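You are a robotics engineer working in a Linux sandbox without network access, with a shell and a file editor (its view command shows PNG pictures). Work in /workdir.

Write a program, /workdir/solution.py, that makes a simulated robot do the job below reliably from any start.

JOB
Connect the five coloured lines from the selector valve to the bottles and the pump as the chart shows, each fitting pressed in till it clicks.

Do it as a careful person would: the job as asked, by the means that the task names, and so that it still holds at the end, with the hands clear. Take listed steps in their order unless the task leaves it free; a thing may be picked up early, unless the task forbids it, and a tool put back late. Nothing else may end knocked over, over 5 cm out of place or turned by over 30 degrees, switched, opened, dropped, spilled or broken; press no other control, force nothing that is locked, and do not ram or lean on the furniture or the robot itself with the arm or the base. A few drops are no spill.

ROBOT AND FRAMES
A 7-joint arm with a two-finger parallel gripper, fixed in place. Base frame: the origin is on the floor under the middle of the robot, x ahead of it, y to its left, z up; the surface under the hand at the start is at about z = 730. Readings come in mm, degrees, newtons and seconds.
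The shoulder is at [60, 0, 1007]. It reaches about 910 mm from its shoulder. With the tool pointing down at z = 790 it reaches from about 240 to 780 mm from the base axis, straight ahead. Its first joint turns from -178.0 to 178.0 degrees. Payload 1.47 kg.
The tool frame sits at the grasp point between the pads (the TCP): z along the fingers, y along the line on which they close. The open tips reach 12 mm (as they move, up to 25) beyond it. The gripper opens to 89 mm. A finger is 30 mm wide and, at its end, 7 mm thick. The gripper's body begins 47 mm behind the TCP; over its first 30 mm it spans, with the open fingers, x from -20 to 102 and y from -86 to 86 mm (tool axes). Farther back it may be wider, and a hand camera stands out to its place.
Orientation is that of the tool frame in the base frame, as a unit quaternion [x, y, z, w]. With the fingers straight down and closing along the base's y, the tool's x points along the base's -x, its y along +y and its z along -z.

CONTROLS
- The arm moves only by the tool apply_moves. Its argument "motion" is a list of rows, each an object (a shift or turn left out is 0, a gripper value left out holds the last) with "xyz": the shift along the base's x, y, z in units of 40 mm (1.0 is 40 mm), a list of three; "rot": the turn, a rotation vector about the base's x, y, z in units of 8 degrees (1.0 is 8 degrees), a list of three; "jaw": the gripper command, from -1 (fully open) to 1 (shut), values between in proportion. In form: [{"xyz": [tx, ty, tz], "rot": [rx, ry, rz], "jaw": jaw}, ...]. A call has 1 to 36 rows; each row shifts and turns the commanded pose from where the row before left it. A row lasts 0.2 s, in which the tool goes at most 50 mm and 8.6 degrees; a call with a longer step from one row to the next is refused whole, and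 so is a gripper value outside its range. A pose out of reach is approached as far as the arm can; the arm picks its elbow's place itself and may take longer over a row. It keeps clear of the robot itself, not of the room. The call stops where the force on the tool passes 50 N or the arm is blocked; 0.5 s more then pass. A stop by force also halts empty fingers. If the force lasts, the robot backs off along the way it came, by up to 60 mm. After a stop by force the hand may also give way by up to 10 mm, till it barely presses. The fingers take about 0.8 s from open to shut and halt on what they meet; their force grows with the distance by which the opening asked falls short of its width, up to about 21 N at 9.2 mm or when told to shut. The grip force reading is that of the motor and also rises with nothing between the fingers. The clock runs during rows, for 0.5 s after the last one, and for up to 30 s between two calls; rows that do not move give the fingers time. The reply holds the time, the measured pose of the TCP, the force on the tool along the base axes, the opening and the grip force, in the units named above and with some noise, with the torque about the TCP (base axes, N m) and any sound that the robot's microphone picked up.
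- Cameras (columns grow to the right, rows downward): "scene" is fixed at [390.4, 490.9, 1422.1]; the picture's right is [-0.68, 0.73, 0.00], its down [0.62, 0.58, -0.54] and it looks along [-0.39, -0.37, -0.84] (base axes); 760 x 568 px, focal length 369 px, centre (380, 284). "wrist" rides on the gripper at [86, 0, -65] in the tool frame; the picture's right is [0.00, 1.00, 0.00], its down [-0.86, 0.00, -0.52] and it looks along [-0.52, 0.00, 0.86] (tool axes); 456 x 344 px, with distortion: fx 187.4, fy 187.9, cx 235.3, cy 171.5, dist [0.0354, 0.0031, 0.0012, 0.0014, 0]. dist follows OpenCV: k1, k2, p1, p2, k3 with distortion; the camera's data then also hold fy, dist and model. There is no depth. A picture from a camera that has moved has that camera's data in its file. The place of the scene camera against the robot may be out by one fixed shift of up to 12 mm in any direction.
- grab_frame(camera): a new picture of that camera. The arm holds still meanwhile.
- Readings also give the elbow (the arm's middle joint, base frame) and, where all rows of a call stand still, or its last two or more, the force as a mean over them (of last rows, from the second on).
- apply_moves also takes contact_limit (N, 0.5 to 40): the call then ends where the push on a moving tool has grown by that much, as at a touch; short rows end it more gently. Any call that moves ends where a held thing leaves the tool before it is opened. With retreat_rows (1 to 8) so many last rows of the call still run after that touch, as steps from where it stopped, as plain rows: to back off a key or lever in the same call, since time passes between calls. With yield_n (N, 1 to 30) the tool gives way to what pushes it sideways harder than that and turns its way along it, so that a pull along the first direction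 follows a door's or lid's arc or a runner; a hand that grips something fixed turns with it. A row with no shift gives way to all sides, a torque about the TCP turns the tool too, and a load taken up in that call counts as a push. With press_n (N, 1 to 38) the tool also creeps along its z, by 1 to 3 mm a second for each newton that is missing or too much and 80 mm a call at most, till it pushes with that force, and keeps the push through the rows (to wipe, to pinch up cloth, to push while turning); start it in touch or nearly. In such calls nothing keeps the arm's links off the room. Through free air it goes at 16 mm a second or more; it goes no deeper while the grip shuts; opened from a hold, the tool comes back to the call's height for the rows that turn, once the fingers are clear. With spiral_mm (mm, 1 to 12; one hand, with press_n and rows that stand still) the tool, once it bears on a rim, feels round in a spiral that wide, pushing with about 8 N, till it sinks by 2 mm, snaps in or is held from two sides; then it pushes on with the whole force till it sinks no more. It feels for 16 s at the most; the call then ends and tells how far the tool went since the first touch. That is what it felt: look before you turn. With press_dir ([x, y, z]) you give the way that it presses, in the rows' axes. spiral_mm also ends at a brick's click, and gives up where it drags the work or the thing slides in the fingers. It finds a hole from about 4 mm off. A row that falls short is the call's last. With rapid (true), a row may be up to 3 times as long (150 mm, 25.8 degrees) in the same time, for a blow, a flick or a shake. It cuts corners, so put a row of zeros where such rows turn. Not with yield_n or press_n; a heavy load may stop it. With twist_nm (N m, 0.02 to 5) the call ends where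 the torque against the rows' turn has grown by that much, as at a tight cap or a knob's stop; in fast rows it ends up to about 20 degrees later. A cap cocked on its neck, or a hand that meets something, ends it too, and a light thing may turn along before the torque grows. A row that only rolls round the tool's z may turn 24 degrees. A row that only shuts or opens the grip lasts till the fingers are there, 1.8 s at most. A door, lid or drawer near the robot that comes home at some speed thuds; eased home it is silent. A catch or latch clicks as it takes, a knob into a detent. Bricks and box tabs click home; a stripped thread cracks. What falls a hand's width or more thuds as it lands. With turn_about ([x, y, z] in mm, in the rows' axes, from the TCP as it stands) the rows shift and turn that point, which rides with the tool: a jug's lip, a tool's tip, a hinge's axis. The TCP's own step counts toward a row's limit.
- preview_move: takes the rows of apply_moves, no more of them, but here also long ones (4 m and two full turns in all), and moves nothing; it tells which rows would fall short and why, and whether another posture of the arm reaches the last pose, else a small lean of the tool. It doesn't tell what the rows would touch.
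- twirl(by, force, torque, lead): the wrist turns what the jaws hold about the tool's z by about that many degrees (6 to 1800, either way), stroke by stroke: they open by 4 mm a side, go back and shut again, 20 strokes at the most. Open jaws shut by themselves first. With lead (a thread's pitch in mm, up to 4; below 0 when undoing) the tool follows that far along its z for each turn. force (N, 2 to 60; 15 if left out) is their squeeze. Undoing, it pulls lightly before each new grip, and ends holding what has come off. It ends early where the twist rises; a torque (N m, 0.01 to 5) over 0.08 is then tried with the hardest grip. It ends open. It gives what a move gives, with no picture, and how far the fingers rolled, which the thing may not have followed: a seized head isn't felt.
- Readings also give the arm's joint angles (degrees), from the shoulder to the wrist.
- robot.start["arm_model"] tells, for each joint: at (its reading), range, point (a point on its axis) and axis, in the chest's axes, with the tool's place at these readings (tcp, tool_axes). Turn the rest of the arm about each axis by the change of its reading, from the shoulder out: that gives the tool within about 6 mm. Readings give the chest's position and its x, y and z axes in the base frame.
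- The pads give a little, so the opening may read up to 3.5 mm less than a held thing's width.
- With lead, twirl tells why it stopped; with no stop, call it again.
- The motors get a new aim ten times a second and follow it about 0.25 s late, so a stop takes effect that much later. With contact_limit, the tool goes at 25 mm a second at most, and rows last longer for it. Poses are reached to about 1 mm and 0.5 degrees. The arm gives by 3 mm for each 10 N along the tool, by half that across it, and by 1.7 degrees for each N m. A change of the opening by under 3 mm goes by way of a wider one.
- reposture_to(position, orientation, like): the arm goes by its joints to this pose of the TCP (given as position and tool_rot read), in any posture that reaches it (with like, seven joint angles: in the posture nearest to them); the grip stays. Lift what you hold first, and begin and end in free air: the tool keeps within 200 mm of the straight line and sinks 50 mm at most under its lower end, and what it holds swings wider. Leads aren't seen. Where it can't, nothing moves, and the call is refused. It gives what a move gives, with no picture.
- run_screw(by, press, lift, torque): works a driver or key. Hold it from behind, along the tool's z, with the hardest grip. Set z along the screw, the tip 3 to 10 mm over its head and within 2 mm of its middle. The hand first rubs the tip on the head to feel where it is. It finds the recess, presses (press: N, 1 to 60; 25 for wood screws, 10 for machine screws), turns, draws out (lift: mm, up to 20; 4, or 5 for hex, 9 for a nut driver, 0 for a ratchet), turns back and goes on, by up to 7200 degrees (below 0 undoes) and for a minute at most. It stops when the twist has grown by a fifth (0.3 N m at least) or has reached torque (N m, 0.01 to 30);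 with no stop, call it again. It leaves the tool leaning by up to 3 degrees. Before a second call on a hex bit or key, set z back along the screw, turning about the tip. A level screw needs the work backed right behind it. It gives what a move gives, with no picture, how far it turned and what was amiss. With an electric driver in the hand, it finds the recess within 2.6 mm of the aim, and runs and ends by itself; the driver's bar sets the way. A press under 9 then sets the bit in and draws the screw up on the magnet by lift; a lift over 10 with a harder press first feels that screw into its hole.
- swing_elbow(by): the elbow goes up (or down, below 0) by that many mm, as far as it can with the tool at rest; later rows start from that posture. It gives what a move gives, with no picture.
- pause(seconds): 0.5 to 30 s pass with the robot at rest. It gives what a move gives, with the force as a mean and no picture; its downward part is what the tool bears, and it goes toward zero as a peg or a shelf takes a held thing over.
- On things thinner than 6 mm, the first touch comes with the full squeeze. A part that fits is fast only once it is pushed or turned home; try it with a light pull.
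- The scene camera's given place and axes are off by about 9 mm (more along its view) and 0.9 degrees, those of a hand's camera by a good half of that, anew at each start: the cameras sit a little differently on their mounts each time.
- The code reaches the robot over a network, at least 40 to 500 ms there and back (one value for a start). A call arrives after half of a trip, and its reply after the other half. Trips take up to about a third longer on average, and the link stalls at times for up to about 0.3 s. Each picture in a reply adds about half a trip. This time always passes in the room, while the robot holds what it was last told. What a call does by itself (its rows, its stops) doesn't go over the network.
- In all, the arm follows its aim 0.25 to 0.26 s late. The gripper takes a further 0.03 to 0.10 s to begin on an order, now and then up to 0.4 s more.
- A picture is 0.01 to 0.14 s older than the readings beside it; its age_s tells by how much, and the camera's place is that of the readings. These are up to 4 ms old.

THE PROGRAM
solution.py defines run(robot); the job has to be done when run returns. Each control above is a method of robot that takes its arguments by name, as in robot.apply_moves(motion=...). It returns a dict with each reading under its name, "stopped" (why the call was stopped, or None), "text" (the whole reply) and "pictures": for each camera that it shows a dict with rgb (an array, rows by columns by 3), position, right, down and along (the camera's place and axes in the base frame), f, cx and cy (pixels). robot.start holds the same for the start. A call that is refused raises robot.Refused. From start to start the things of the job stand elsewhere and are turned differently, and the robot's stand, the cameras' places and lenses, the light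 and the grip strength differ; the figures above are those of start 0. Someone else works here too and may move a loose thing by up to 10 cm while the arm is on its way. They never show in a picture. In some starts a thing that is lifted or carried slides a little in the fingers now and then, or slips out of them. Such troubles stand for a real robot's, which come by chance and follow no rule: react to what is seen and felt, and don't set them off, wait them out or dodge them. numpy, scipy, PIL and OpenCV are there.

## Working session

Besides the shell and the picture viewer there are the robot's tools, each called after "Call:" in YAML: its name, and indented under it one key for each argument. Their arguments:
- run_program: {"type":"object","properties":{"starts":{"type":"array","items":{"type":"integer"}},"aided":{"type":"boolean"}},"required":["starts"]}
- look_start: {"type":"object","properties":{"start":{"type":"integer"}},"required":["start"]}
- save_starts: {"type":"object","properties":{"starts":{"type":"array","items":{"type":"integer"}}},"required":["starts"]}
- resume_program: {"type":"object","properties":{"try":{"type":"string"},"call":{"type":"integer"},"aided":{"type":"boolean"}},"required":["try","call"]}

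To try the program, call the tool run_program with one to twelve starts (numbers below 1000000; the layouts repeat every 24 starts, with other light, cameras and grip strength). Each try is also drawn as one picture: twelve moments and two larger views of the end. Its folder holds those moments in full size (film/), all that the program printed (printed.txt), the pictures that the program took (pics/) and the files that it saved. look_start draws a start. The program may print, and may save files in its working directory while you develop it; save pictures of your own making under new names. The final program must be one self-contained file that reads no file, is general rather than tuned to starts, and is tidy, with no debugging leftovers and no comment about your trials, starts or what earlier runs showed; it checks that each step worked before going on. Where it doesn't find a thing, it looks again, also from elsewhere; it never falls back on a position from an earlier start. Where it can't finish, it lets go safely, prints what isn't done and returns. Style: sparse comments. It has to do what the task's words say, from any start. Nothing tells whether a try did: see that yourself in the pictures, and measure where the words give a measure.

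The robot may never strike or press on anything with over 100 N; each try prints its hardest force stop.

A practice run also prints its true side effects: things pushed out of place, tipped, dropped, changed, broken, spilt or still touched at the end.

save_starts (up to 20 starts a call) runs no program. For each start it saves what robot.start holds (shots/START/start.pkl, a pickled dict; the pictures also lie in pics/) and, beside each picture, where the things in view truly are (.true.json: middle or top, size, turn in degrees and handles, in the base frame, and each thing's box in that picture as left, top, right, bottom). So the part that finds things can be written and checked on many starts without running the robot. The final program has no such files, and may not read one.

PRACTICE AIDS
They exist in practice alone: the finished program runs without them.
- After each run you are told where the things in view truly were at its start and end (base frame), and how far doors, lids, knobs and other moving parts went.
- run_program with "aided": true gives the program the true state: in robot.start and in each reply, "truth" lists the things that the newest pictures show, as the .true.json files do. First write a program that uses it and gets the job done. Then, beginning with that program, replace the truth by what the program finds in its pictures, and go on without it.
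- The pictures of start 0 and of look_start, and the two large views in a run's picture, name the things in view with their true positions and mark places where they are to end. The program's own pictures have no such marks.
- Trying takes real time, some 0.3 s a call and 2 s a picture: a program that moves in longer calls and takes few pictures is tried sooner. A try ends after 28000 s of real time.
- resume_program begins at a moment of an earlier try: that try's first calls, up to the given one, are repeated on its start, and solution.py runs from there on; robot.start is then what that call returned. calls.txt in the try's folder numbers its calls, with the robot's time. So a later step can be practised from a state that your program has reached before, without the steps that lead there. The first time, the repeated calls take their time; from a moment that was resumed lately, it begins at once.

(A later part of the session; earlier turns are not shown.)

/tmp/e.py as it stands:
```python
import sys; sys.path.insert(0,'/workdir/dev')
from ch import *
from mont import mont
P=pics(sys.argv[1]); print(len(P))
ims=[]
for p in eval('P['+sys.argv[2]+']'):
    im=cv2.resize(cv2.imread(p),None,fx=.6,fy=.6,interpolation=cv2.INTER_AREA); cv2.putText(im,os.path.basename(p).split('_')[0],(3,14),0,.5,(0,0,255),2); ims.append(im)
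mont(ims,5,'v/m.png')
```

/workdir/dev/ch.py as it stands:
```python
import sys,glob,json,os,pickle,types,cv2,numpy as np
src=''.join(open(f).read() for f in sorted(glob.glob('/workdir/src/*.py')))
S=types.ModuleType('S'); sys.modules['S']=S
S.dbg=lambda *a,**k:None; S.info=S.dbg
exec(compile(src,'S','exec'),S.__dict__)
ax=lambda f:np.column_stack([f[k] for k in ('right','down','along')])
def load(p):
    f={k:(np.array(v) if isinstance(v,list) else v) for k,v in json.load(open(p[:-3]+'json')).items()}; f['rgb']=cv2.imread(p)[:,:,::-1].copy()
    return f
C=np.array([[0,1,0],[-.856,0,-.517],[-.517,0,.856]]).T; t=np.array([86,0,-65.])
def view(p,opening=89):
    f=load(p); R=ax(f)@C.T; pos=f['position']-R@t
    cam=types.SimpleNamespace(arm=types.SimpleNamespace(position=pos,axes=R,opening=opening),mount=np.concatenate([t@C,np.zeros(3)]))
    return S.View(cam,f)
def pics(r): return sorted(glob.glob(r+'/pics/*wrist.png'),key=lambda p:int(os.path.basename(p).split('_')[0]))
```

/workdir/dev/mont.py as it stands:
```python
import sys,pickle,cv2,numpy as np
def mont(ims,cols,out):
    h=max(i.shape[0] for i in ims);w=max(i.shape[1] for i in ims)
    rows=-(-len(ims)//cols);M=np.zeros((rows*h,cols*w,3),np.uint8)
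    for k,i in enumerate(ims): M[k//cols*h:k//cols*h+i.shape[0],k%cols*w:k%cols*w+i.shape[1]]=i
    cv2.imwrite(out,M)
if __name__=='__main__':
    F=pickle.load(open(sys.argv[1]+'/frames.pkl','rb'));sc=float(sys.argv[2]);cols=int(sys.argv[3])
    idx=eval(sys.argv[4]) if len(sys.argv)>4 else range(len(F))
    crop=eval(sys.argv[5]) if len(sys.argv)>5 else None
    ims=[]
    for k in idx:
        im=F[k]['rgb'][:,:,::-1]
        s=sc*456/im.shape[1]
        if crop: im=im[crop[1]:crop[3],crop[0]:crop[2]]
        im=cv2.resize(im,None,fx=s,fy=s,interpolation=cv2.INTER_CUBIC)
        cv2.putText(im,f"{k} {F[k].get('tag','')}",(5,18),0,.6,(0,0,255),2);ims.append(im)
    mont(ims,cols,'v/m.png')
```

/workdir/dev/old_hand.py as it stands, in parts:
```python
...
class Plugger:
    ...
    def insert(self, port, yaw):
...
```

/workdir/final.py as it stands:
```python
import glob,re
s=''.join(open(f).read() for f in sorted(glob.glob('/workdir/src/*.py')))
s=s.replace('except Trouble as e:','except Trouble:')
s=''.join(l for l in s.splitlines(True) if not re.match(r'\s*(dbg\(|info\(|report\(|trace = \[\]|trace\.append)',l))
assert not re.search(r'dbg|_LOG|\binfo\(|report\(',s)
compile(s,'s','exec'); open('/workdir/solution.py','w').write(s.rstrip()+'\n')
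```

View /workdir/v/m.png

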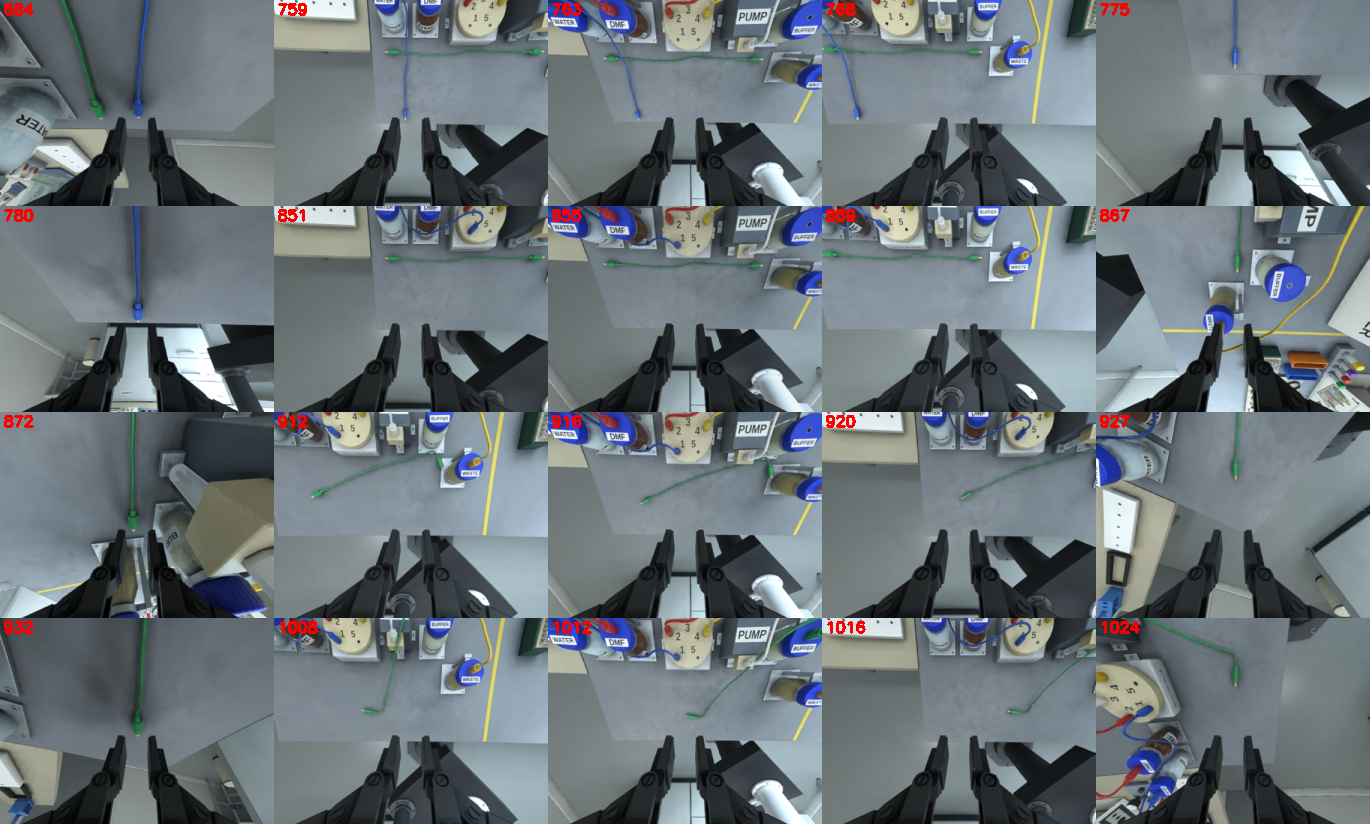

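```bash
cd /workdir && python3 final.py && cp solution.py dev/final_062.py && diff dev/final_059.py solution.py
```

```text
653,655c653,658
<     """The writing cut out of a patch; None if it runs over the patch's edge."""
<     x, y, w, h = cv2.boundingRect((ink > (ink.max() + np.median(ink)) / 2).astype(np.uint8))
<     whole = min(x, y, ink.shape[1] - x - w, ink.shape[0] - y - h) > 0 and w > 2 * h
---
>     """The writing cut out of a patch; None if something reaches into it from the patch's edge."""
>     blobs = ndimage.label(ink > (np.percentile(ink, 97) + np.median(ink)) / 2)[0]
>     edge = np.append(blobs[[0, -1]], blobs[:, [0, -1]])
>     foreign = np.isin(blobs, edge[edge > 0])
>     x, y, w, h = cv2.boundingRect(((blobs > 0) & ~foreign).astype(np.uint8))
>     whole = w > 2 * h > 30 and not foreign[y + h // 2].any() and not foreign[y:y + h, x:x + w].any()
811a815,817
>         for plan in plans:
>             # Any nearer are the robot's stand and the floor.
>             plan.seen &= (plan.points - bench.valve) @ heading(bench.yaw) > -360
970c976
<         spots = ((190, -110), (200, -180), (260, -90), (140, -110), (200, -10), (320, -90), (200, -290), (200, 120))
---
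>         spots = ((165, -150), (190, -110), (140, -110), (200, -180), (110, -160), (260, -90), (200, -10), (200, -290), (200, 120))
972c978
<         for view in self.camera.tour((point, 380, self.arm.outward(point), 79) for point in points):
---
>         for view in self.camera.tour((p, 380, self.arm.outward(p), pitch) for pitch in (77, 66) for p in points):
```

Call:
run_program:
  starts: [4236,4237,4238,4239,4240,4241,4242,4243,4244,4245,4246,4247]

```text
start 4236: the program ran to its end; ended at 1721 s after 1030 calls; force stops 0; side effects: none; picture: runs/062_start4236/film.png
truly, at the start (base frame, mm): red line middle [11.0, 457.0, 732.0]; red fitting middle [-131.0, 597.0, 736.0], turned 45.0 degrees; red fitting middle [153.0, 316.0, 736.0], turned 45.0 degrees; white line middle [94.0, 407.0, 732.0]; white fitting middle [-30.0, 564.0, 736.0], turned 38.0 degrees; white fitting middle [218.0, 250.0, 736.0], turned 38.0 degrees; yellow line middle [77.0, 488.0, 732.0]; yellow fitting middle [-61.0, 633.0, 736.0], turned 44.0 degrees; yellow fitting middle [215.0, 343.0, 736.0], turned 44.0 degrees; blue line middle [101.0, 551.0, 732.0]; blue fitting middle [-40.0, 692.0, 736.0], turned 45.0 degrees; blue fitting middle [243.0, 409.0, 736.0], turned 45.0 degrees; green line middle [119.0, 585.0, 732.0]; green fitting middle [-23.0, 727.0, 736.0], turned 45.0 degrees; green fitting middle [260.0, 444.0, 736.0], turned 45.0 degrees; line chart middle [393.0, 702.0, 863.0], turned -50.0 degrees
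truly, at the end (base frame, mm): red line middle [195.0, 685.0, 848.0]; red fitting middle [120.0, 720.0, 850.0], turned 69.0 degrees; red fitting middle [184.0, 667.0, 800.0], turned -113.0 degrees; white line middle [286.0, 624.0, 893.0]; white fitting middle [229.0, 660.0, 800.0], turned 53.0 degrees; white fitting middle [251.0, 524.0, 840.0], turned -134.0 degrees; yellow line middle [322.0, 506.0, 858.0]; yellow fitting middle [235.0, 615.0, 800.0], turned 53.0 degrees; yellow fitting middle [318.0, 374.0, 850.0], turned -163.0 degrees; blue line middle [114.0, 704.0, 819.0]; blue fitting middle [60.0, 781.0, 850.0], turned 67.0 degrees; blue fitting middle [164.0, 627.0, 800.0], turned -113.0 degrees; green line middle [274.0, 526.0, 824.0]; green fitting middle [196.0, 596.0, 800.0], turned -120.0 degrees; green fitting middle [337.0, 489.0, 851.0], turned -124.0 degrees; line chart middle [393.0, 702.0, 863.0], turned -50.0 degrees
All five lines are connected.

start 4237: the program ran to its end; ended at 1495 s after 1009 calls; force stops 0; side effects: none; picture: runs/062_start4237/film.png
truly, at the start (base frame, mm): red line middle [249.0, 376.0, 732.0]; red fitting middle [382.0, 227.0, 736.0], turned 42.0 degrees; white line middle [214.0, 458.0, 732.0]; white fitting middle [360.0, 320.0, 736.0], turned 46.0 degrees; yellow line middle [243.0, 498.0, 732.0]; yellow fitting middle [385.0, 356.0, 736.0], turned 45.0 degrees; blue line middle [278.0, 515.0, 732.0]; blue fitting middle [419.0, 374.0, 736.0], turned 45.0 degrees; green line middle [289.0, 559.0, 732.0]; green fitting middle [433.0, 420.0, 736.0], turned 46.0 degrees; tip rack middle [711.0, 279.0, 757.0], turned -45.0 degrees; line chart middle [592.0, 675.0, 863.0],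 turned -32.0 degrees; tube block middle [769.0, 228.0, 745.0], turned -45.0 degrees
truly, at the end (base frame, mm): red line middle [374.0, 648.0, 861.0]; red fitting middle [296.0, 685.0, 850.0], turned 68.0 degrees; red fitting middle [361.0, 631.0, 800.0], turned -119.0 degrees; white line middle [473.0, 585.0, 878.0]; white fitting middle [405.0, 624.0, 800.0], turned 54.0 degrees; white fitting middle [428.0, 489.0, 840.0], turned -140.0 degrees; yellow line middle [431.0, 446.0, 835.0]; yellow fitting middle [412.0, 580.0, 800.0], turned 53.0 degrees; yellow fitting middle [494.0, 339.0, 850.0], turned -77.0 degrees; blue line middle [282.0, 698.0, 831.0]; blue fitting middle [236.0, 745.0, 850.0], turned 69.0 degrees; blue fitting middle [341.0, 592.0, 800.0], turned 7.0 degrees; green line middle [461.0, 506.0, 860.0]; green fitting middle [514.0, 453.0, 850.0], turned 60.0 degrees; green fitting middle [372.0, 560.0, 800.0], turned -178.0 degrees
All five lines are connected.

start 4238: the program ran to its end; ended at 1730 s after 1010 calls; force stops 0; side effects: none; picture: runs/062_start4238/film.png
truly, at the start (base frame, mm): red line middle [141.0, 360.0, 732.0]; red fitting middle [-9.0, 493.0, 736.0], turned 48.0 degrees; red fitting middle [291.0, 228.0, 736.0], turned 48.0 degrees; white line middle [106.0, 432.0, 732.0]; white fitting middle [-35.0, 574.0, 736.0], turned 45.0 degrees; white fitting middle [247.0, 290.0, 736.0], turned 45.0 degrees; yellow line middle [143.0, 454.0, 732.0]; yellow fitting middle [5.0, 599.0, 736.0], turned 44.0 degrees; yellow fitting middle [281.0, 309.0, 736.0], turned 44.0 degrees; blue line middle [167.0, 485.0, 732.0]; blue fitting middle [27.0, 628.0, 736.0], turned 44.0 degrees; blue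 fitting middle [307.0, 342.0, 736.0], turned 44.0 degrees; green line middle [203.0, 506.0, 732.0]; green fitting middle [63.0, 650.0, 736.0], turned 44.0 degrees; green fitting middle [342.0, 363.0, 736.0], turned 44.0 degrees
truly, at the end (base frame, mm): red line middle [264.0, 597.0, 842.0]; red fitting middle [190.0, 650.0, 850.0], turned 68.0 degrees; red fitting middle [255.0, 596.0, 800.0], turned -119.0 degrees; white line middle [361.0, 553.0, 882.0]; white fitting middle [299.0, 589.0, 800.0], turned 53.0 degrees; white fitting middle [322.0, 453.0, 840.0], turned -147.0 degrees; yellow line middle [393.0, 433.0, 868.0]; yellow fitting middle [306.0, 545.0, 800.0], turned 1.0 degrees; yellow fitting middle [388.0, 303.0, 850.0], turned -176.0 degrees; blue line middle [178.0, 649.0, 818.0]; blue fitting middle [130.0, 710.0, 850.0], turned 68.0 degrees; blue fitting middle [235.0, 556.0, 800.0], turned -81.0 degrees; green line middle [359.0, 482.0, 866.0]; green fitting middle [266.0, 525.0, 800.0], turned 1.0 degrees; green fitting middle [408.0, 418.0, 850.0], turned -122.0 degrees
All five lines are connected.

start 4239: the program ran to its end; ended at 1441 s after 1074 calls; force stops 0; side effects: none; picture: runs/062_start4239/film.png
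truly, at the start (base frame, mm): red line middle [144.0, 400.0, 732.0]; red fitting middle [0.0, 539.0, 736.0], turned 46.0 degrees; red fitting middle [289.0, 262.0, 736.0], turned 46.0 degrees; white line middle [231.0, 388.0, 732.0]; white fitting middle [97.0, 535.0, 736.0], turned 42.0 degrees; white fitting middle [366.0, 240.0, 736.0], turned 42.0 degrees; yellow line middle [205.0, 448.0, 732.0]; yellow fitting middle [65.0, 591.0, 736.0], turned 44.0 degrees; yellow fitting middle [344.0, 304.0, 736.0], turned 44.0 degrees; blue line middle [229.0, 491.0, 732.0]; blue fitting middle [84.0, 629.0, 736.0], turned 46.0 degrees; blue fitting middle [374.0, 353.0, 736.0], turned 46.0 degrees; green line middle [268.0, 514.0, 732.0]; green fitting middle [125.0, 654.0, 736.0], turned 45.0 degrees; green fitting middle [410.0, 373.0, 736.0], turned 45.0 degrees
truly, at the end (base frame, mm): red line middle [337.0, 613.0, 853.0]; red fitting middle [261.0, 650.0, 850.0], turned 66.0 degrees; red fitting middle [326.0, 596.0, 800.0], turned -120.0 degrees; white line middle [434.0, 549.0, 887.0]; white fitting middle [370.0, 589.0, 800.0], turned 53.0 degrees; white fitting middle [393.0, 453.0, 840.0], turned -149.0 degrees; yellow line middle [462.0, 434.0, 860.0]; yellow fitting middle [376.0, 545.0, 800.0], turned 46.0 degrees; yellow fitting middle [459.0, 303.0, 850.0], turned -168.0 degrees; blue line middle [248.0, 652.0, 817.0]; blue fitting middle [201.0, 710.0, 850.0], turned 67.0 degrees; blue fitting middle [306.0, 556.0, 800.0], turned -43.0 degrees; green line middle [417.0, 433.0, 836.0]; green fitting middle [337.0, 525.0, 800.0], turned -179.0 degrees; green fitting middle [479.0, 418.0, 850.0], turned -122.0 degrees
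All five lines are connected.

start 4240: the program ran to its end; ended at 1480 s after 1006 calls; force stops 0; side effects: none; picture: runs/062_start4240/film.png
truly, at the start (base frame, mm): red line middle [124.0, 334.0, 732.0]; red fitting middle [-19.0, 474.0, 736.0], turned 46.0 degrees; red fitting middle [267.0, 195.0, 736.0], turned 46.0 degrees; white line middle [186.0, 345.0, 732.0]; white fitting middle [47.0, 489.0, 736.0], turned 44.0 degrees; white fitting middle [325.0, 201.0, 736.0], turned 44.0 degrees; yellow line middle [163.0, 426.0, 732.0]; yellow fitting middle [22.0, 568.0, 736.0], turned 45.0 degrees; yellow fitting middle [304.0, 285.0, 736.0], turned 45.0 degrees; blue line middle [207.0, 445.0, 732.0]; blue fitting middle [66.0, 586.0, 736.0], turned 45.0 degrees; blue fitting middle [349.0, 303.0, 736.0], turned 45.0 degrees; green line middle [233.0, 484.0, 732.0]; green fitting middle [95.0, 629.0, 736.0], turned 44.0 degrees; green fitting middle [371.0, 339.0, 736.0], turned 44.0 degrees; line chart middle [512.0, 657.0, 863.0], turned -38.0 degrees
truly, at the end (base frame, mm): red line middle [302.0, 578.0, 855.0]; red fitting middle [226.0, 615.0, 850.0], turned 68.0 degrees; red fitting middle [290.0, 561.0, 800.0], turned -119.0 degrees; white line middle [402.0, 511.0, 881.0]; white fitting middle [335.0, 554.0, 800.0], turned 47.0 degrees; white fitting middle [357.0, 418.0, 840.0], turned -154.0 degrees; yellow line middle [427.0, 391.0, 854.0]; yellow fitting middle [342.0, 510.0, 800.0], turned -6.0 degrees; yellow fitting middle [423.0, 268.0, 850.0], turned 177.0 degrees; blue line middle [213.0, 616.0, 817.0]; blue fitting middle [166.0, 675.0, 850.0], turned 69.0 degrees; blue fitting middle [270.0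, 521.0, 800.0], turned -50.0 degrees; green line middle [388.0, 421.0, 823.0]; green fitting middle [302.0, 489.0, 800.0], turned -99.0 degrees; green fitting middle [443.0, 382.0, 850.0], turned -124.0 degrees
All five lines are connected.

start 4241: the program ran to its end; ended at 1621 s after 1000 calls; force stops 0; side effects: none; picture: runs/062_start4241/film.png
truly, at the start (base frame, mm): red line middle [258.0, 400.0, 733.0]; red fitting middle [99.0, 518.0, 736.0], turned 51.0 degrees; red fitting middle [423.0, 289.0, 736.0], turned 52.0 degrees; white line middle [217.0, 463.0, 732.0]; white fitting middle [72.0, 600.0, 736.0], turned 46.0 degrees; white fitting middle [357.0, 321.0, 736.0], turned 42.0 degrees; yellow line middle [247.0, 489.0, 732.0]; yellow fitting middle [107.0, 631.0, 736.0], turned 45.0 degrees; yellow fitting middle [388.0, 347.0, 736.0], turned 45.0 degrees; blue line middle [278.0, 515.0, 732.0]; blue fitting middle [136.0, 657.0, 736.0], turned 45.0 degrees; blue fitting middle [419.0, 374.0, 736.0], turned 45.0 degrees; green line middle [292.0, 561.0, 732.0]; green fitting middle [146.0, 698.0, 736.0], turned 47.0 degrees; green fitting middle [437.0, 424.0, 736.0], turned 47.0 degrees; tip rack middle [711.0, 279.0, 757.0], turned -45.0 degrees
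truly, at the end (base frame, mm): red line middle [395.0, 665.0, 883.0]; red fitting middle [296.0, 685.0, 850.0], turned 67.0 degrees; red fitting middle [361.0, 631.0, 800.0], turned -119.0 degrees; white line middle [475.0, 586.0, 867.0]; white fitting middle [406.0, 625.0, 800.0], turned 67.0 degrees; white fitting middle [428.0, 489.0, 840.0], turned -142.0 degrees; yellow line middle [445.0, 457.0, 828.0]; yellow fitting middle [412.0, 580.0, 800.0], turned 51.0 degrees; yellow fitting middle [494.0, 339.0, 850.0], turned -78.0 degrees; blue line middle [283.0, 687.0, 820.0]; blue fitting middle [236.0, 745.0, 850.0], turned 68.0 degrees; blue fitting middle [341.0, 592.0, 800.0], turned -38.0 degrees; green line middle [456.0, 506.0, 863.0]; green fitting middle [514.0, 453.0, 850.0], turned 60.0 degrees; green fitting middle [372.0, 560.0, 800.0], turned -179.0 degrees
All five lines are connected.

start 4242: the program ran to its end; ended at 1792 s after 1090 calls; force stops 0; side effects: none; picture: runs/062_start4242/film.png
truly, at the start (base frame, mm): red line middle [99.0, 486.0, 733.0]; red fitting middle [-60.0, 602.0, 736.0], turned 56.0 degrees; red fitting middle [217.0, 333.0, 736.0], turned 28.0 degrees; white line middle [142.0, 425.0, 732.0]; white fitting middle [-16.0, 545.0, 736.0], turned 50.0 degrees; white fitting middle [288.0, 294.0, 736.0], turned 37.0 degrees; yellow line middle [153.0, 508.0, 732.0]; yellow fitting middle [18.0, 656.0, 736.0], turned 43.0 degrees; yellow fitting middle [288.0, 361.0, 736.0], turned 43.0 degrees; blue line middle [172.0, 551.0, 732.0]; blue fitting middle [30.0, 692.0, 736.0], turned 45.0 degrees; blue fitting middle [313.0, 409.0, 736.0], turned 45.0 degrees; green line middle [193.0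, 591.0, 732.0]; green fitting middle [52.0, 732.0, 736.0], turned 45.0 degrees; green fitting middle [334.0, 449.0, 736.0], turned 45.0 degrees
truly, at the end (base frame, mm): red line middle [290.0, 712.0, 867.0]; red fitting middle [190.0, 720.0, 850.0], turned 69.0 degrees; red fitting middle [256.0, 667.0, 800.0], turned -114.0 degrees; white line middle [364.0, 624.0, 874.0]; white fitting middle [299.0, 660.0, 800.0], turned 68.0 degrees; white fitting middle [322.0, 524.0, 840.0], turned -134.0 degrees; yellow line middle [394.0, 507.0, 861.0]; yellow fitting middle [306.0, 616.0, 800.0], turned 54.0 degrees; yellow fitting middle [388.0, 374.0, 850.0], turned -162.0 degrees; blue line middle [182.0, 714.0, 817.0]; blue fitting middle [130.0, 780.0, 850.0], turned 68.0 degrees; blue fitting middle [235.0, 627.0, 800.0], turned -76.0 degrees; green line middle [349.0, 525.0, 823.0]; green fitting middle [266.0, 595.0, 800.0], turned -120.0 degrees; green fitting middle [408.0, 489.0, 850.0], turned -127.0 degrees
All five lines are connected.

start 4243: the program ran to its end; ended at 2685 s after 1665 calls; force stops 0; side effects: none; picture: runs/062_start4243/film.png
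truly, at the start (base frame, mm): red line middle [206.0, 280.0, 732.0]; red fitting middle [71.0, 427.0, 736.0], turned 43.0 degrees; red fitting middle [341.0, 132.0, 736.0], turned 42.0 degrees; white line middle [162.0, 366.0, 732.0]; white fitting middle [20.0, 507.0, 736.0], turned 45.0 degrees; white fitting middle [304.0, 224.0, 736.0], turned 45.0 degrees; yellow line middle [210.0, 378.0, 732.0]; yellow fitting middle [70.0, 520.0, 736.0], turned 46.0 degrees; yellow fitting middle [331.0, 221.0, 736.0], turned 30.0 degrees; blue line middle [278.0, 351.0, 732.0]; blue fitting middle [157.0, 509.0, 736.0], turned 37.0 degrees; blue fitting middle [398.0, 190.0, 736.0], turned 33.0 degrees; green line middle [276.0, 438.0, 732.0]; green fitting middle [146.0, 590.0, 736.0], turned 40.0 degrees; green fitting middle [405.0, 285.0, 736.0], turned 40.0 degrees
truly, at the end (base frame, mm): red line middle [343.0, 560.0, 807.0]; red fitting middle [261.0, 579.0, 850.0], turned 61.0 degrees; red fitting middle [326.0, 526.0, 801.0], turned -112.0 degrees; white line middle [390.0, 427.0, 823.0]; white fitting middle [392.0, 383.0, 840.0], turned 18.0 degrees; white fitting middle [395.0, 455.0, 779.0], turned 60.0 degrees; yellow line middle [406.0, 365.0, 906.0]; yellow fitting middle [377.0, 474.0, 800.0], turned 22.0 degrees; yellow fitting middle [459.0, 233.0, 850.0], turned -78.0 degrees; blue line middle [253.0, 572.0, 817.0]; blue fitting middle [305.0, 485.0, 800.0], turned -104.0 degrees; green line middle [426.0, 386.0, 820.0]; green fitting middle [337.0, 454.0, 800.0], turned -74.0 degrees; green fitting middle [479.0, 347.0, 851.0], turned -132.0 degrees; manifold cover middle [81.0, 795.0, 739.0], turned -45.0 degrees
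white line: the fingers do not hold the fitting well
white line: the fingers missed the line
white line: the fingers missed the line
white line: the fingers missed the line
white line: the hand was held up on its way
white line: the fingers missed the line
white line: the fingers missed the line
Not connected: the white line(s).

start 4244: the program ran to its end; ended at 1409 s after 1002 calls; force stops 0; side effects: none; picture: runs/062_start4244/film.png
truly, at the start (base frame, mm): red line middle [103.0, 443.0, 732.0]; red fitting middle [-42.0, 581.0, 736.0], turned 46.0 degrees; red fitting middle [248.0, 305.0, 736.0], turned 46.0 degrees; white line middle [156.0, 462.0, 732.0]; white fitting middle [15.0, 603.0, 736.0], turned 45.0 degrees; white fitting middle [295.0, 320.0, 736.0], turned 44.0 degrees; yellow line middle [200.0, 419.0, 734.0]; yellow fitting middle [85.0, 581.0, 736.0], turned -144.0 degrees; yellow fitting middle [324.0, 262.0, 736.0], turned 38.0 degrees; blue line middle [200.0, 499.0, 732.0]; blue fitting middle [61.0, 643.0, 736.0], turned 44.0 degrees; blue fitting middle [338.0, 355.0, 736.0], turned 44.0 degrees; green line middle [232.0, 549.0, 732.0]; green fitting middle [83.0, 682.0, 736.0], turned 48.0 degrees; green fitting middle [382.0, 417.0, 736.0], turned 48.0 degrees
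truly, at the end (base frame, mm): red line middle [302.0, 648.0, 854.0]; red fitting middle [225.0, 685.0, 850.0], turned 68.0 degrees; red fitting middle [290.0, 631.0, 800.0], turned -119.0 degrees; white line middle [396.0, 590.0, 881.0]; white fitting middle [335.0, 624.0, 800.0], turned 54.0 degrees; white fitting middle [357.0, 489.0, 840.0], turned -141.0 degrees; yellow line middle [425.0, 472.0, 876.0]; yellow fitting middle [342.0, 580.0, 800.0], turned -33.0 degrees; yellow fitting middle [423.0, 339.0, 850.0], turned -122.0 degrees; blue line middle [213.0, 683.0, 817.0]; blue fitting middle [165.0, 745.0, 850.0], turned 68.0 degrees; blue fitting middle [270.0, 592.0, 800.0], turned -81.0 degrees; green line middle [408.0, 520.0, 865.0]; green fitting middle [302.0, 560.0, 800.0], turned 1.0 degrees; green fitting middle [443.0, 453.0, 850.0], turned -122.0 degrees
All five lines are connected.

start 4245: the program ran to its end; ended at 1589 s after 964 calls; force stops 0; side effects: none; picture: runs/062_start4245/film.png
truly, at the start (base frame, mm): red line middle [208.0, 331.0, 732.0]; red fitting middle [65.0, 471.0, 736.0], turned 45.0 degrees; red fitting middle [350.0, 191.0, 736.0], turned 45.0 degrees; white line middle [253.0, 343.0, 732.0]; white fitting middle [106.0, 478.0, 736.0], turned 51.0 degrees; white fitting middle [393.0, 200.0, 736.0], turned 43.0 degrees; yellow line middle [217.0, 411.0, 732.0]; yellow fitting middle [61.0, 537.0, 736.0], turned 56.0 degrees; yellow fitting middle [369.0, 280.0, 736.0], turned 50.0 degrees; blue line middle [296.0, 381.0, 732.0]; blue fitting middle [169.0, 536.0, 736.0], turned 39.0 degrees; blue fitting middle [422.0, 226.0, 736.0], turned 38.0 degrees; green line middle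 [293.0, 478.0, 732.0]; green fitting middle [147.0, 614.0, 736.0], turned 47.0 degrees; green fitting middle [440.0, 342.0, 736.0], turned 47.0 degrees; manifold cover middle [117.0, 831.0, 739.0], turned -45.0 degrees
truly, at the end (base frame, mm): red line middle [374.0, 576.0, 860.0]; red fitting middle [297.0, 615.0, 850.0], turned 59.0 degrees; red fitting middle [361.0, 561.0, 800.0], turned -119.0 degrees; white line middle [480.0, 500.0, 852.0]; white fitting middle [405.0, 554.0, 800.0], turned 3.0 degrees; white fitting middle [428.0, 418.0, 840.0], turned -155.0 degrees; yellow line middle [441.0, 372.0, 821.0]; yellow fitting middle [412.0, 510.0, 800.0], turned -8.0 degrees; yellow fitting middle [494.0, 268.0, 850.0], turned -75.0 degrees; blue line middle [290.0, 602.0, 817.0]; blue fitting middle [236.0, 674.0, 850.0], turned 67.0 degrees; blue fitting middle [341.0, 521.0, 800.0], turned -141.0 degrees; green line middle [465.0, 401.0, 836.0]; green fitting middle [515.0, 383.0, 850.0], turned 68.0 degrees; green fitting middle [372.0, 489.0, 800.0], turned -6.0 degrees
All five lines are connected.

start 4246: the program ran to its end; ended at 1365 s after 1025 calls; force stops 0; side effects: none; picture: runs/062_start4246/film.png
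truly, at the start (base frame, mm): red line middle [80.0, 473.0, 732.0]; red fitting middle [-56.0, 620.0, 736.0], turned 43.0 degrees; red fitting middle [215.0, 326.0, 736.0], turned 43.0 degrees; white line middle [119.0, 498.0, 732.0]; white fitting middle [-22.0, 640.0, 736.0], turned 45.0 degrees; white fitting middle [261.0, 357.0, 736.0], turned 45.0 degrees; yellow line middle [137.0, 533.0, 732.0]; yellow fitting middle [-4.0, 675.0, 736.0], turned 45.0 degrees; yellow fitting middle [279.0, 392.0, 736.0], turned 45.0 degrees; blue line middle [172.0, 551.0, 732.0]; blue fitting middle [30.0, 692.0, 736.0], turned 45.0 degrees; blue fitting middle [313.0, 409.0, 736.0], turned 45.0 degrees; green line middle [202.0, 584.0, 732.0]; green fitting middle [63.0, 727.0, 736.0], turned 44.0 degrees; green fitting middle [342.0, 440.0, 736.0], turned 44.0 degrees; tip rack middle [605.0, 315.0, 757.0], turned -45.0 degrees
truly, at the end (base frame, mm): red line middle [266.0, 685.0, 854.0]; red fitting middle [190.0, 720.0, 850.0], turned 67.0 degrees; red fitting middle [255.0, 667.0, 800.0], turned -112.0 degrees; white line middle [353.0, 623.0, 897.0]; white fitting middle [299.0, 660.0, 800.0], turned 54.0 degrees; white fitting middle [322.0, 524.0, 840.0], turned -133.0 degrees; yellow line middle [394.0, 507.0, 860.0]; yellow fitting middle [306.0, 616.0, 800.0], turned 54.0 degrees; yellow fitting middle [388.0, 374.0, 850.0], turned -161.0 degrees; blue line middle [182.0, 715.0, 817.0]; blue fitting middle [130.0, 781.0, 850.0], turned 69.0 degrees; blue fitting middle [235.0, 627.0, 800.0], turned -74.0 degrees; green line middle [356.0, 526.0, 825.0]; green fitting middle [266.0, 595.0, 800.0], turned -82.0 degrees; green fitting middle [408.0, 488.0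, 850.0], turned -123.0 degrees
All five lines are connected.

start 4247: the program ran to its end; ended at 3203 s after 2164 calls; force stops 0; side effects: none; picture: runs/062_start4247/film.png
truly, at the start (base frame, mm): red line middle [158.0, 440.0, 734.0]; red fitting middle [-8.0, 548.0, 736.0], turned 51.0 degrees; red fitting middle [326.0, 333.0, 736.0], turned 54.0 degrees; white line middle [108.0, 467.0, 732.0]; white fitting middle [-29.0, 613.0, 736.0], turned 45.0 degrees; white fitting middle [243.0, 320.0, 736.0], turned 43.0 degrees; yellow line middle [165.0, 441.0, 732.0]; yellow fitting middle [48.0, 603.0, 736.0], turned 38.0 degrees; yellow fitting middle [288.0, 283.0, 736.0], turned 42.0 degrees; blue line middle [148.0, 532.0, 732.0]; blue fitting middle [18.0, 683.0, 736.0], turned 41.0 degrees; blue fitting middle [279.0, 380.0, 736.0], turned 41.0 degrees; green line middle [183.0, 573.0, 732.0]; green fitting middle [46.0, 718.0, 736.0], turned 43.0 degrees; green fitting middle [320.0, 427.0, 736.0], turned 43.0 degrees
truly, at the end (base frame, mm): red line middle [271.0, 675.0, 901.0]; red fitting middle [190.0, 720.0, 850.0], turned -113.0 degrees; red fitting middle [255.0, 667.0, 800.0], turned -67.0 degrees; white line middle [305.0, 612.0, 823.0]; white fitting middle [299.0, 660.0, 800.0], turned 115.0 degrees; white fitting middle [322.0, 524.0, 840.0], turned -134.0 degrees; yellow line middle [334.0, 483.0, 815.0]; yellow fitting middle [306.0, 616.0, 800.0], turned 101.0 degrees; yellow fitting middle [388.0, 374.0, 850.0], turned -158.0 degrees; blue line middle [186.0, 710.0, 822.0]; blue fitting middle [130.0, 780.0, 850.0], turned 67.0 degrees; blue fitting middle [235.0, 627.0, 800.0], turned -119.0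 degrees; green line middle [356.0, 526.0, 824.0]; green fitting middle [266.0, 595.0, 800.0], turned -37.0 degrees; green fitting middle [408.0, 488.0, 850.0], turned -123.0 degrees
white line: the fingers missed the line
yellow line: the fitting did not go in
All five lines are connected.
```

```bash
cd /workdir && python3 /tmp/e.py runs/062_start4243 14:44
```

```text
166
```

View /workdir/v/m.png

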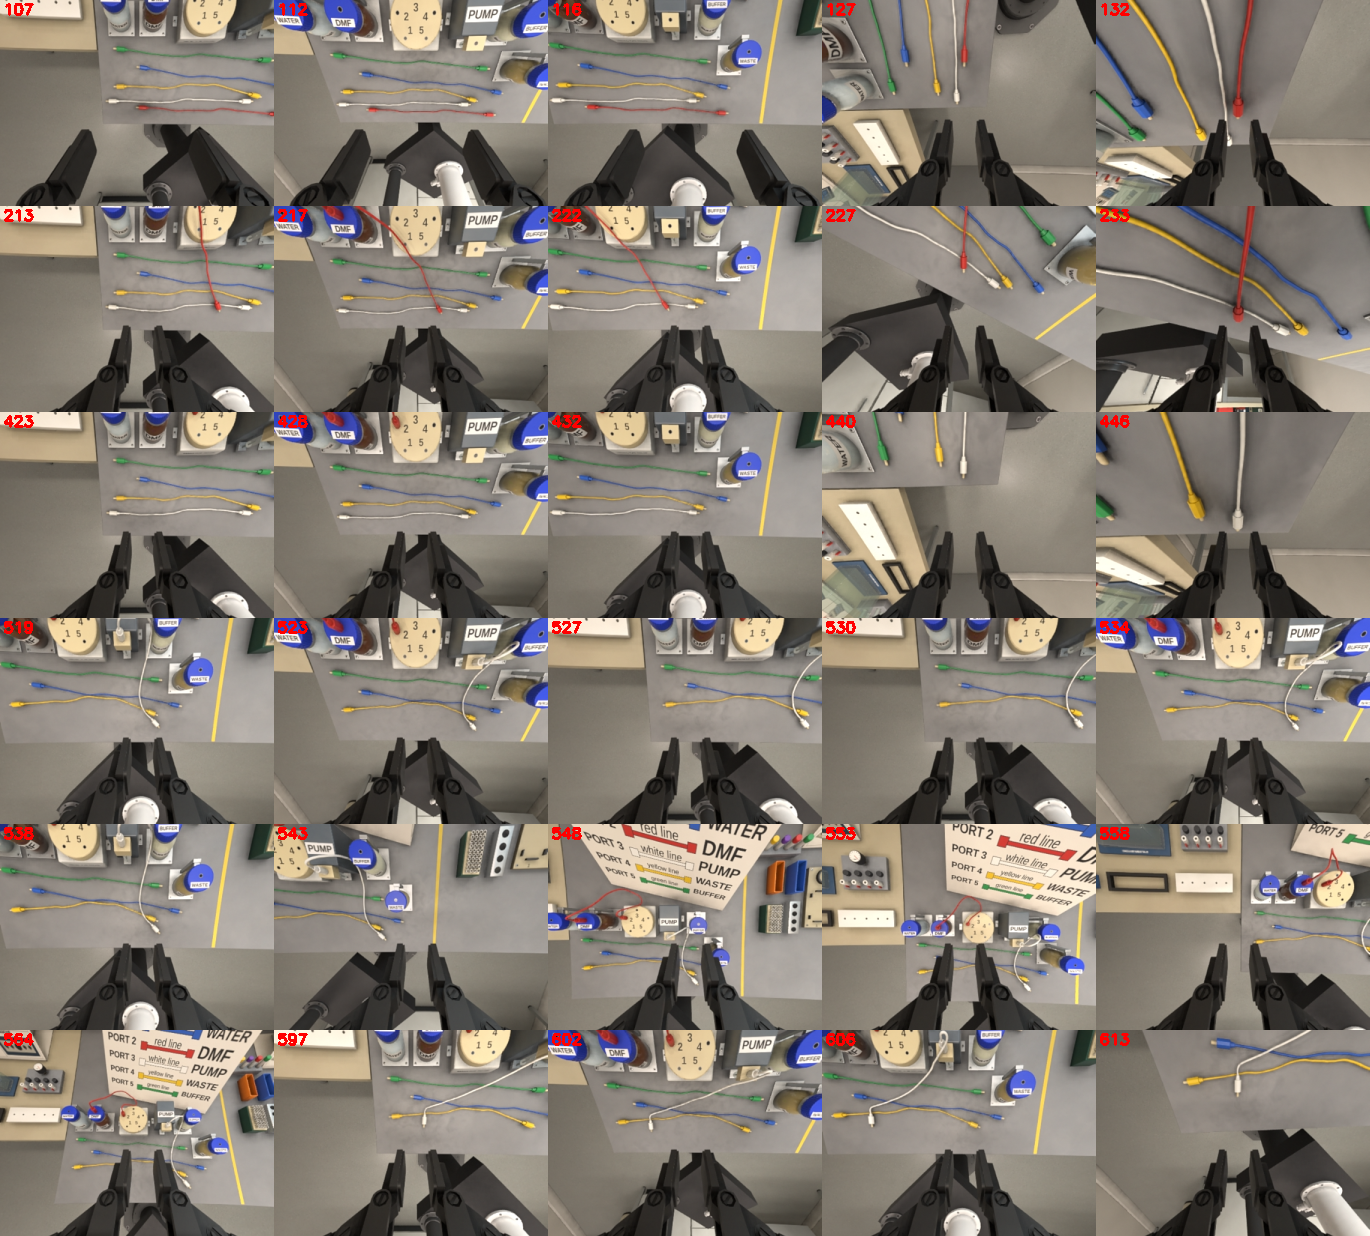

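```bash
cd /workdir && python3 /tmp/e.py runs/062_start4243 43:73; awk '$3!="apply_moves" || 1 {print}' runs/062_start4243/calls.txt | awk 'NR>555 && NR<680 {printf "%s:%s:%s ", $1,int($2),substr($4,1,3)}'
```

```text
166
556:906:rep 557:907:pau 558:908:gra 559:910:rep 560:911:rep 561:912:rep 562:914:rep 563:915:pau 564:915:gra 565:919:app 566:920:app 567:922:app 568:924:app 569:925:app 570:927:app 571:929:app 572:930:rep 573:931:rep 574:933:rep 575:935:rep 576:936:rep 577:938:rep 578:939:rep 579:941:rep 580:942:rep 581:946:app 582:947:app 583:949:app 584:950:app 585:952:app 586:954:app 587:956:app 588:958:rep 589:959:rep 590:961:rep 591:963:rep 592:964:pau 593:965:gra 594:967:rep 595:969:rep 596:970:pau 597:971:gra 598:972:rep 599:974:rep 600:975:pau 601:975:gra 602:981:rep 603:983:pau 604:983:gra 605:985:rep 606:987:rep 607:988:pau 608:988:gra 609:990:rep 610:992:rep 611:993:pau 612:993:gra 613:995:rep 614:996:rep 615:998:pau 616:998:gra 617:1000:rep 618:1002:rep 619:1003:rep 620:1004:pau 621:1004:gra 622:1006:rep 623:1007:rep 624:1008:rep 625:1010:pau 626:1010:gra 627:1012:rep 628:1013:rep 629:1014:rep 630:1016:pau 631:1016:gra 632:1018:rep 633:1020:rep 634:1021:rep 635:1022:rep 636:1024:pau 637:1024:gra 638:1035:app 639:1037:rep 640:1038:rep 641:1039:rep 642:1041:rep 643:1042:rep 644:1044:rep 645:1046:rep 646:1048:app 647:1050:app 648:1051:app 649:1054:app 650:1055:rep 651:1056:rep 652:1058:rep 653:1059:rep 654:1061:rep 655:1063:rep 656:1064:pau 657:1064:gra 658:1066:rep 659:1068:rep 660:1069:pau 661:1069:gra 662:1071:rep 663:1072:rep 664:1074:pau 665:1074:gra 666:1079:rep 667:1081:pau 668:1081:gra 669:1084:rep 670:1085:rep 671:1086:pau 672:1087:gra 673:1088:rep 674:1090:rep 675:1091:pau 676:1092:gra 677:1093:rep 678:1094:rep 679:1096:pau 
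```

View /workdir/v/m.png

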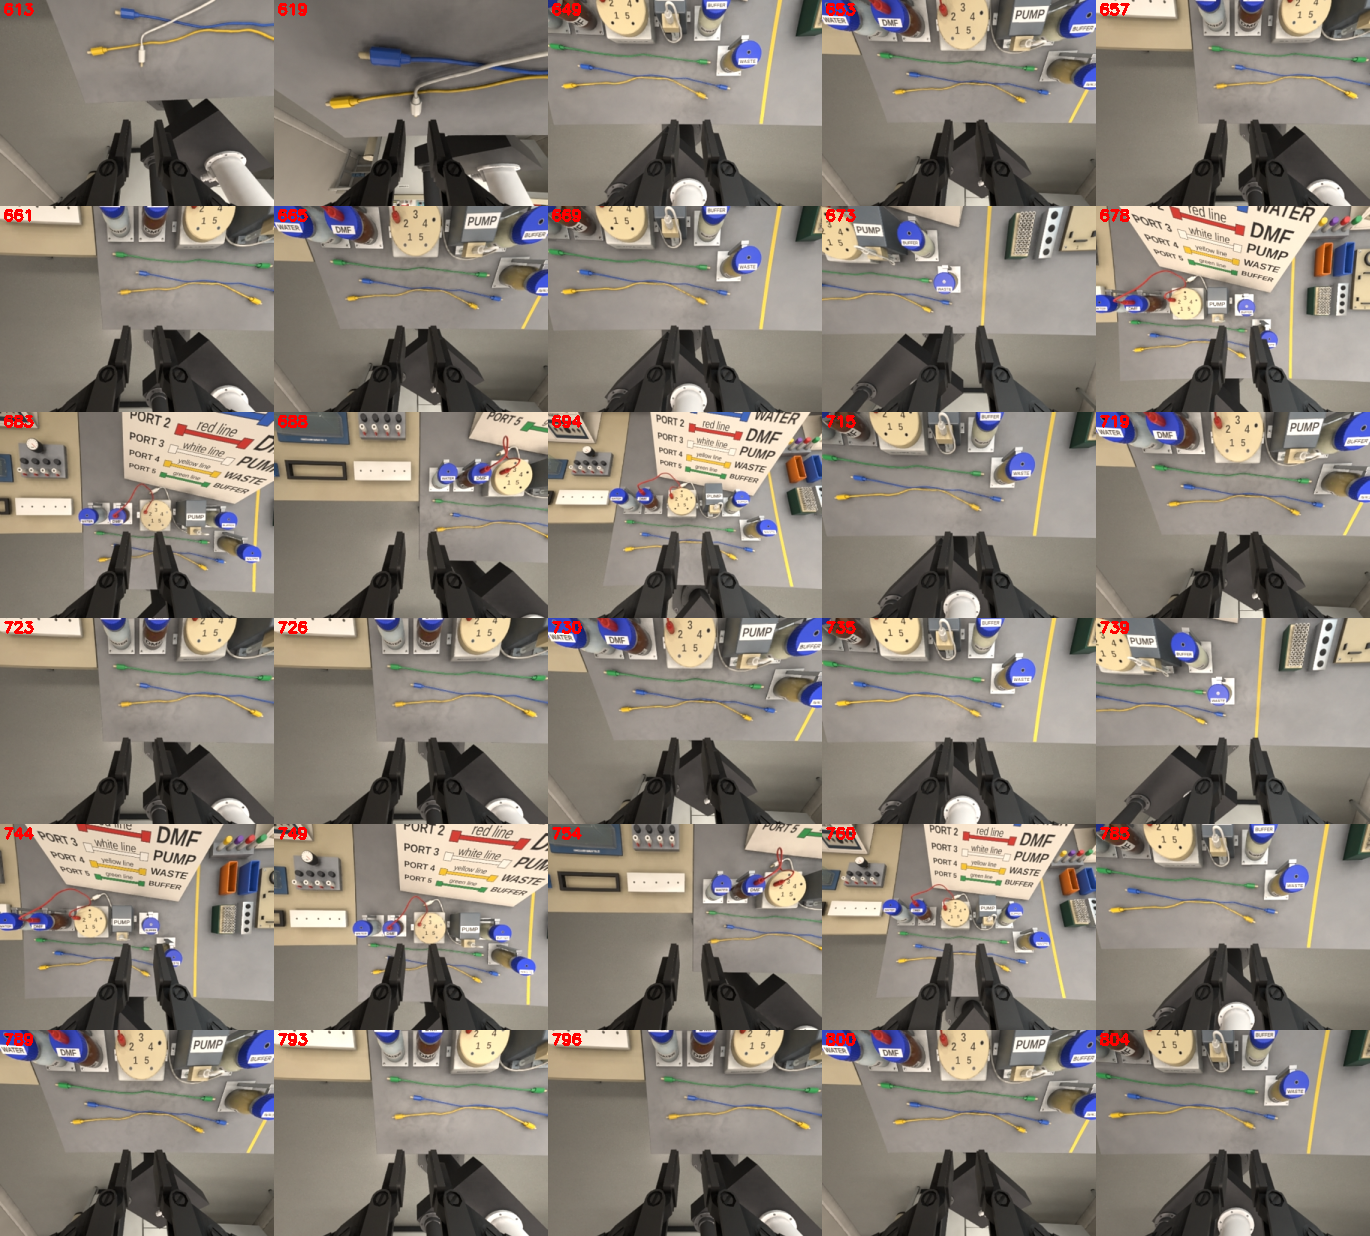

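```bash
cd /workdir && awk '/grab_frame/{n++} n>=44 && n<46 {printf "%s:%s:%s ", $1,int($2),substr($4,1,3)}' runs/062_start4243/calls.txt; echo; python3 - <<'E'
import sys; sys.path.insert(0,'/workdir/dev')
from ch import *
from mont import mont
P=pics('runs/062_start4243')
ims=[]
for k,c in ((52,(40,60,300,230)),(53,(100,80,360,250)),(54,(196,20,456,190)),(55,(90,60,350,230))):
    im=cv2.imread(P[k])[c[1]:c[3],c[0]:c[2]]; ims.append(cv2.resize(im,None,fx=2.6,fy=2.6,interpolation=cv2.INTER_CUBIC))
mont(ims,2,'v/m.png')
E
```

```text
564:915:gra 565:919:app 566:920:app 567:922:app 568:924:app 569:925:app 570:927:app 571:929:app 572:930:rep 573:931:rep 574:933:rep 575:935:rep 576:936:rep 577:938:rep 578:939:rep 579:941:rep 580:942:rep 581:946:app 582:947:app 583:949:app 584:950:app 585:952:app 586:954:app 587:956:app 588:958:rep 589:959:rep 590:961:rep 591:963:rep 592:964:pau 593:965:gra 594:967:rep 595:969:rep 596:970:pau 
```

View /workdir/v/m.png

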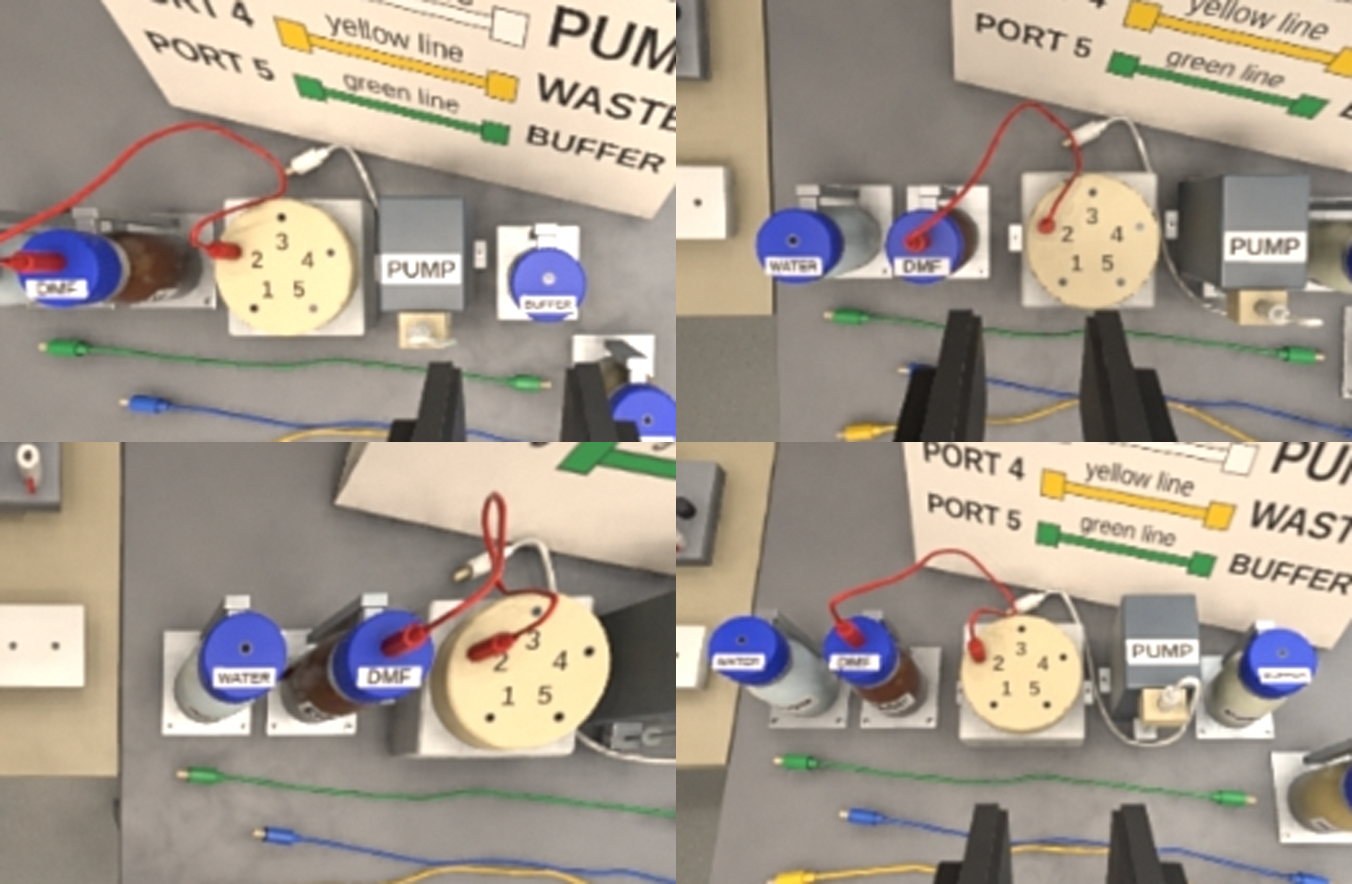

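Call:
save_starts:
  starts: [4243,4247]

```text
shots/4243: start.pkl, pics/000_scene.true.json, pics/000_wrist.true.json
shots/4247: start.pkl, pics/000_scene.true.json, pics/000_wrist.true.json
```

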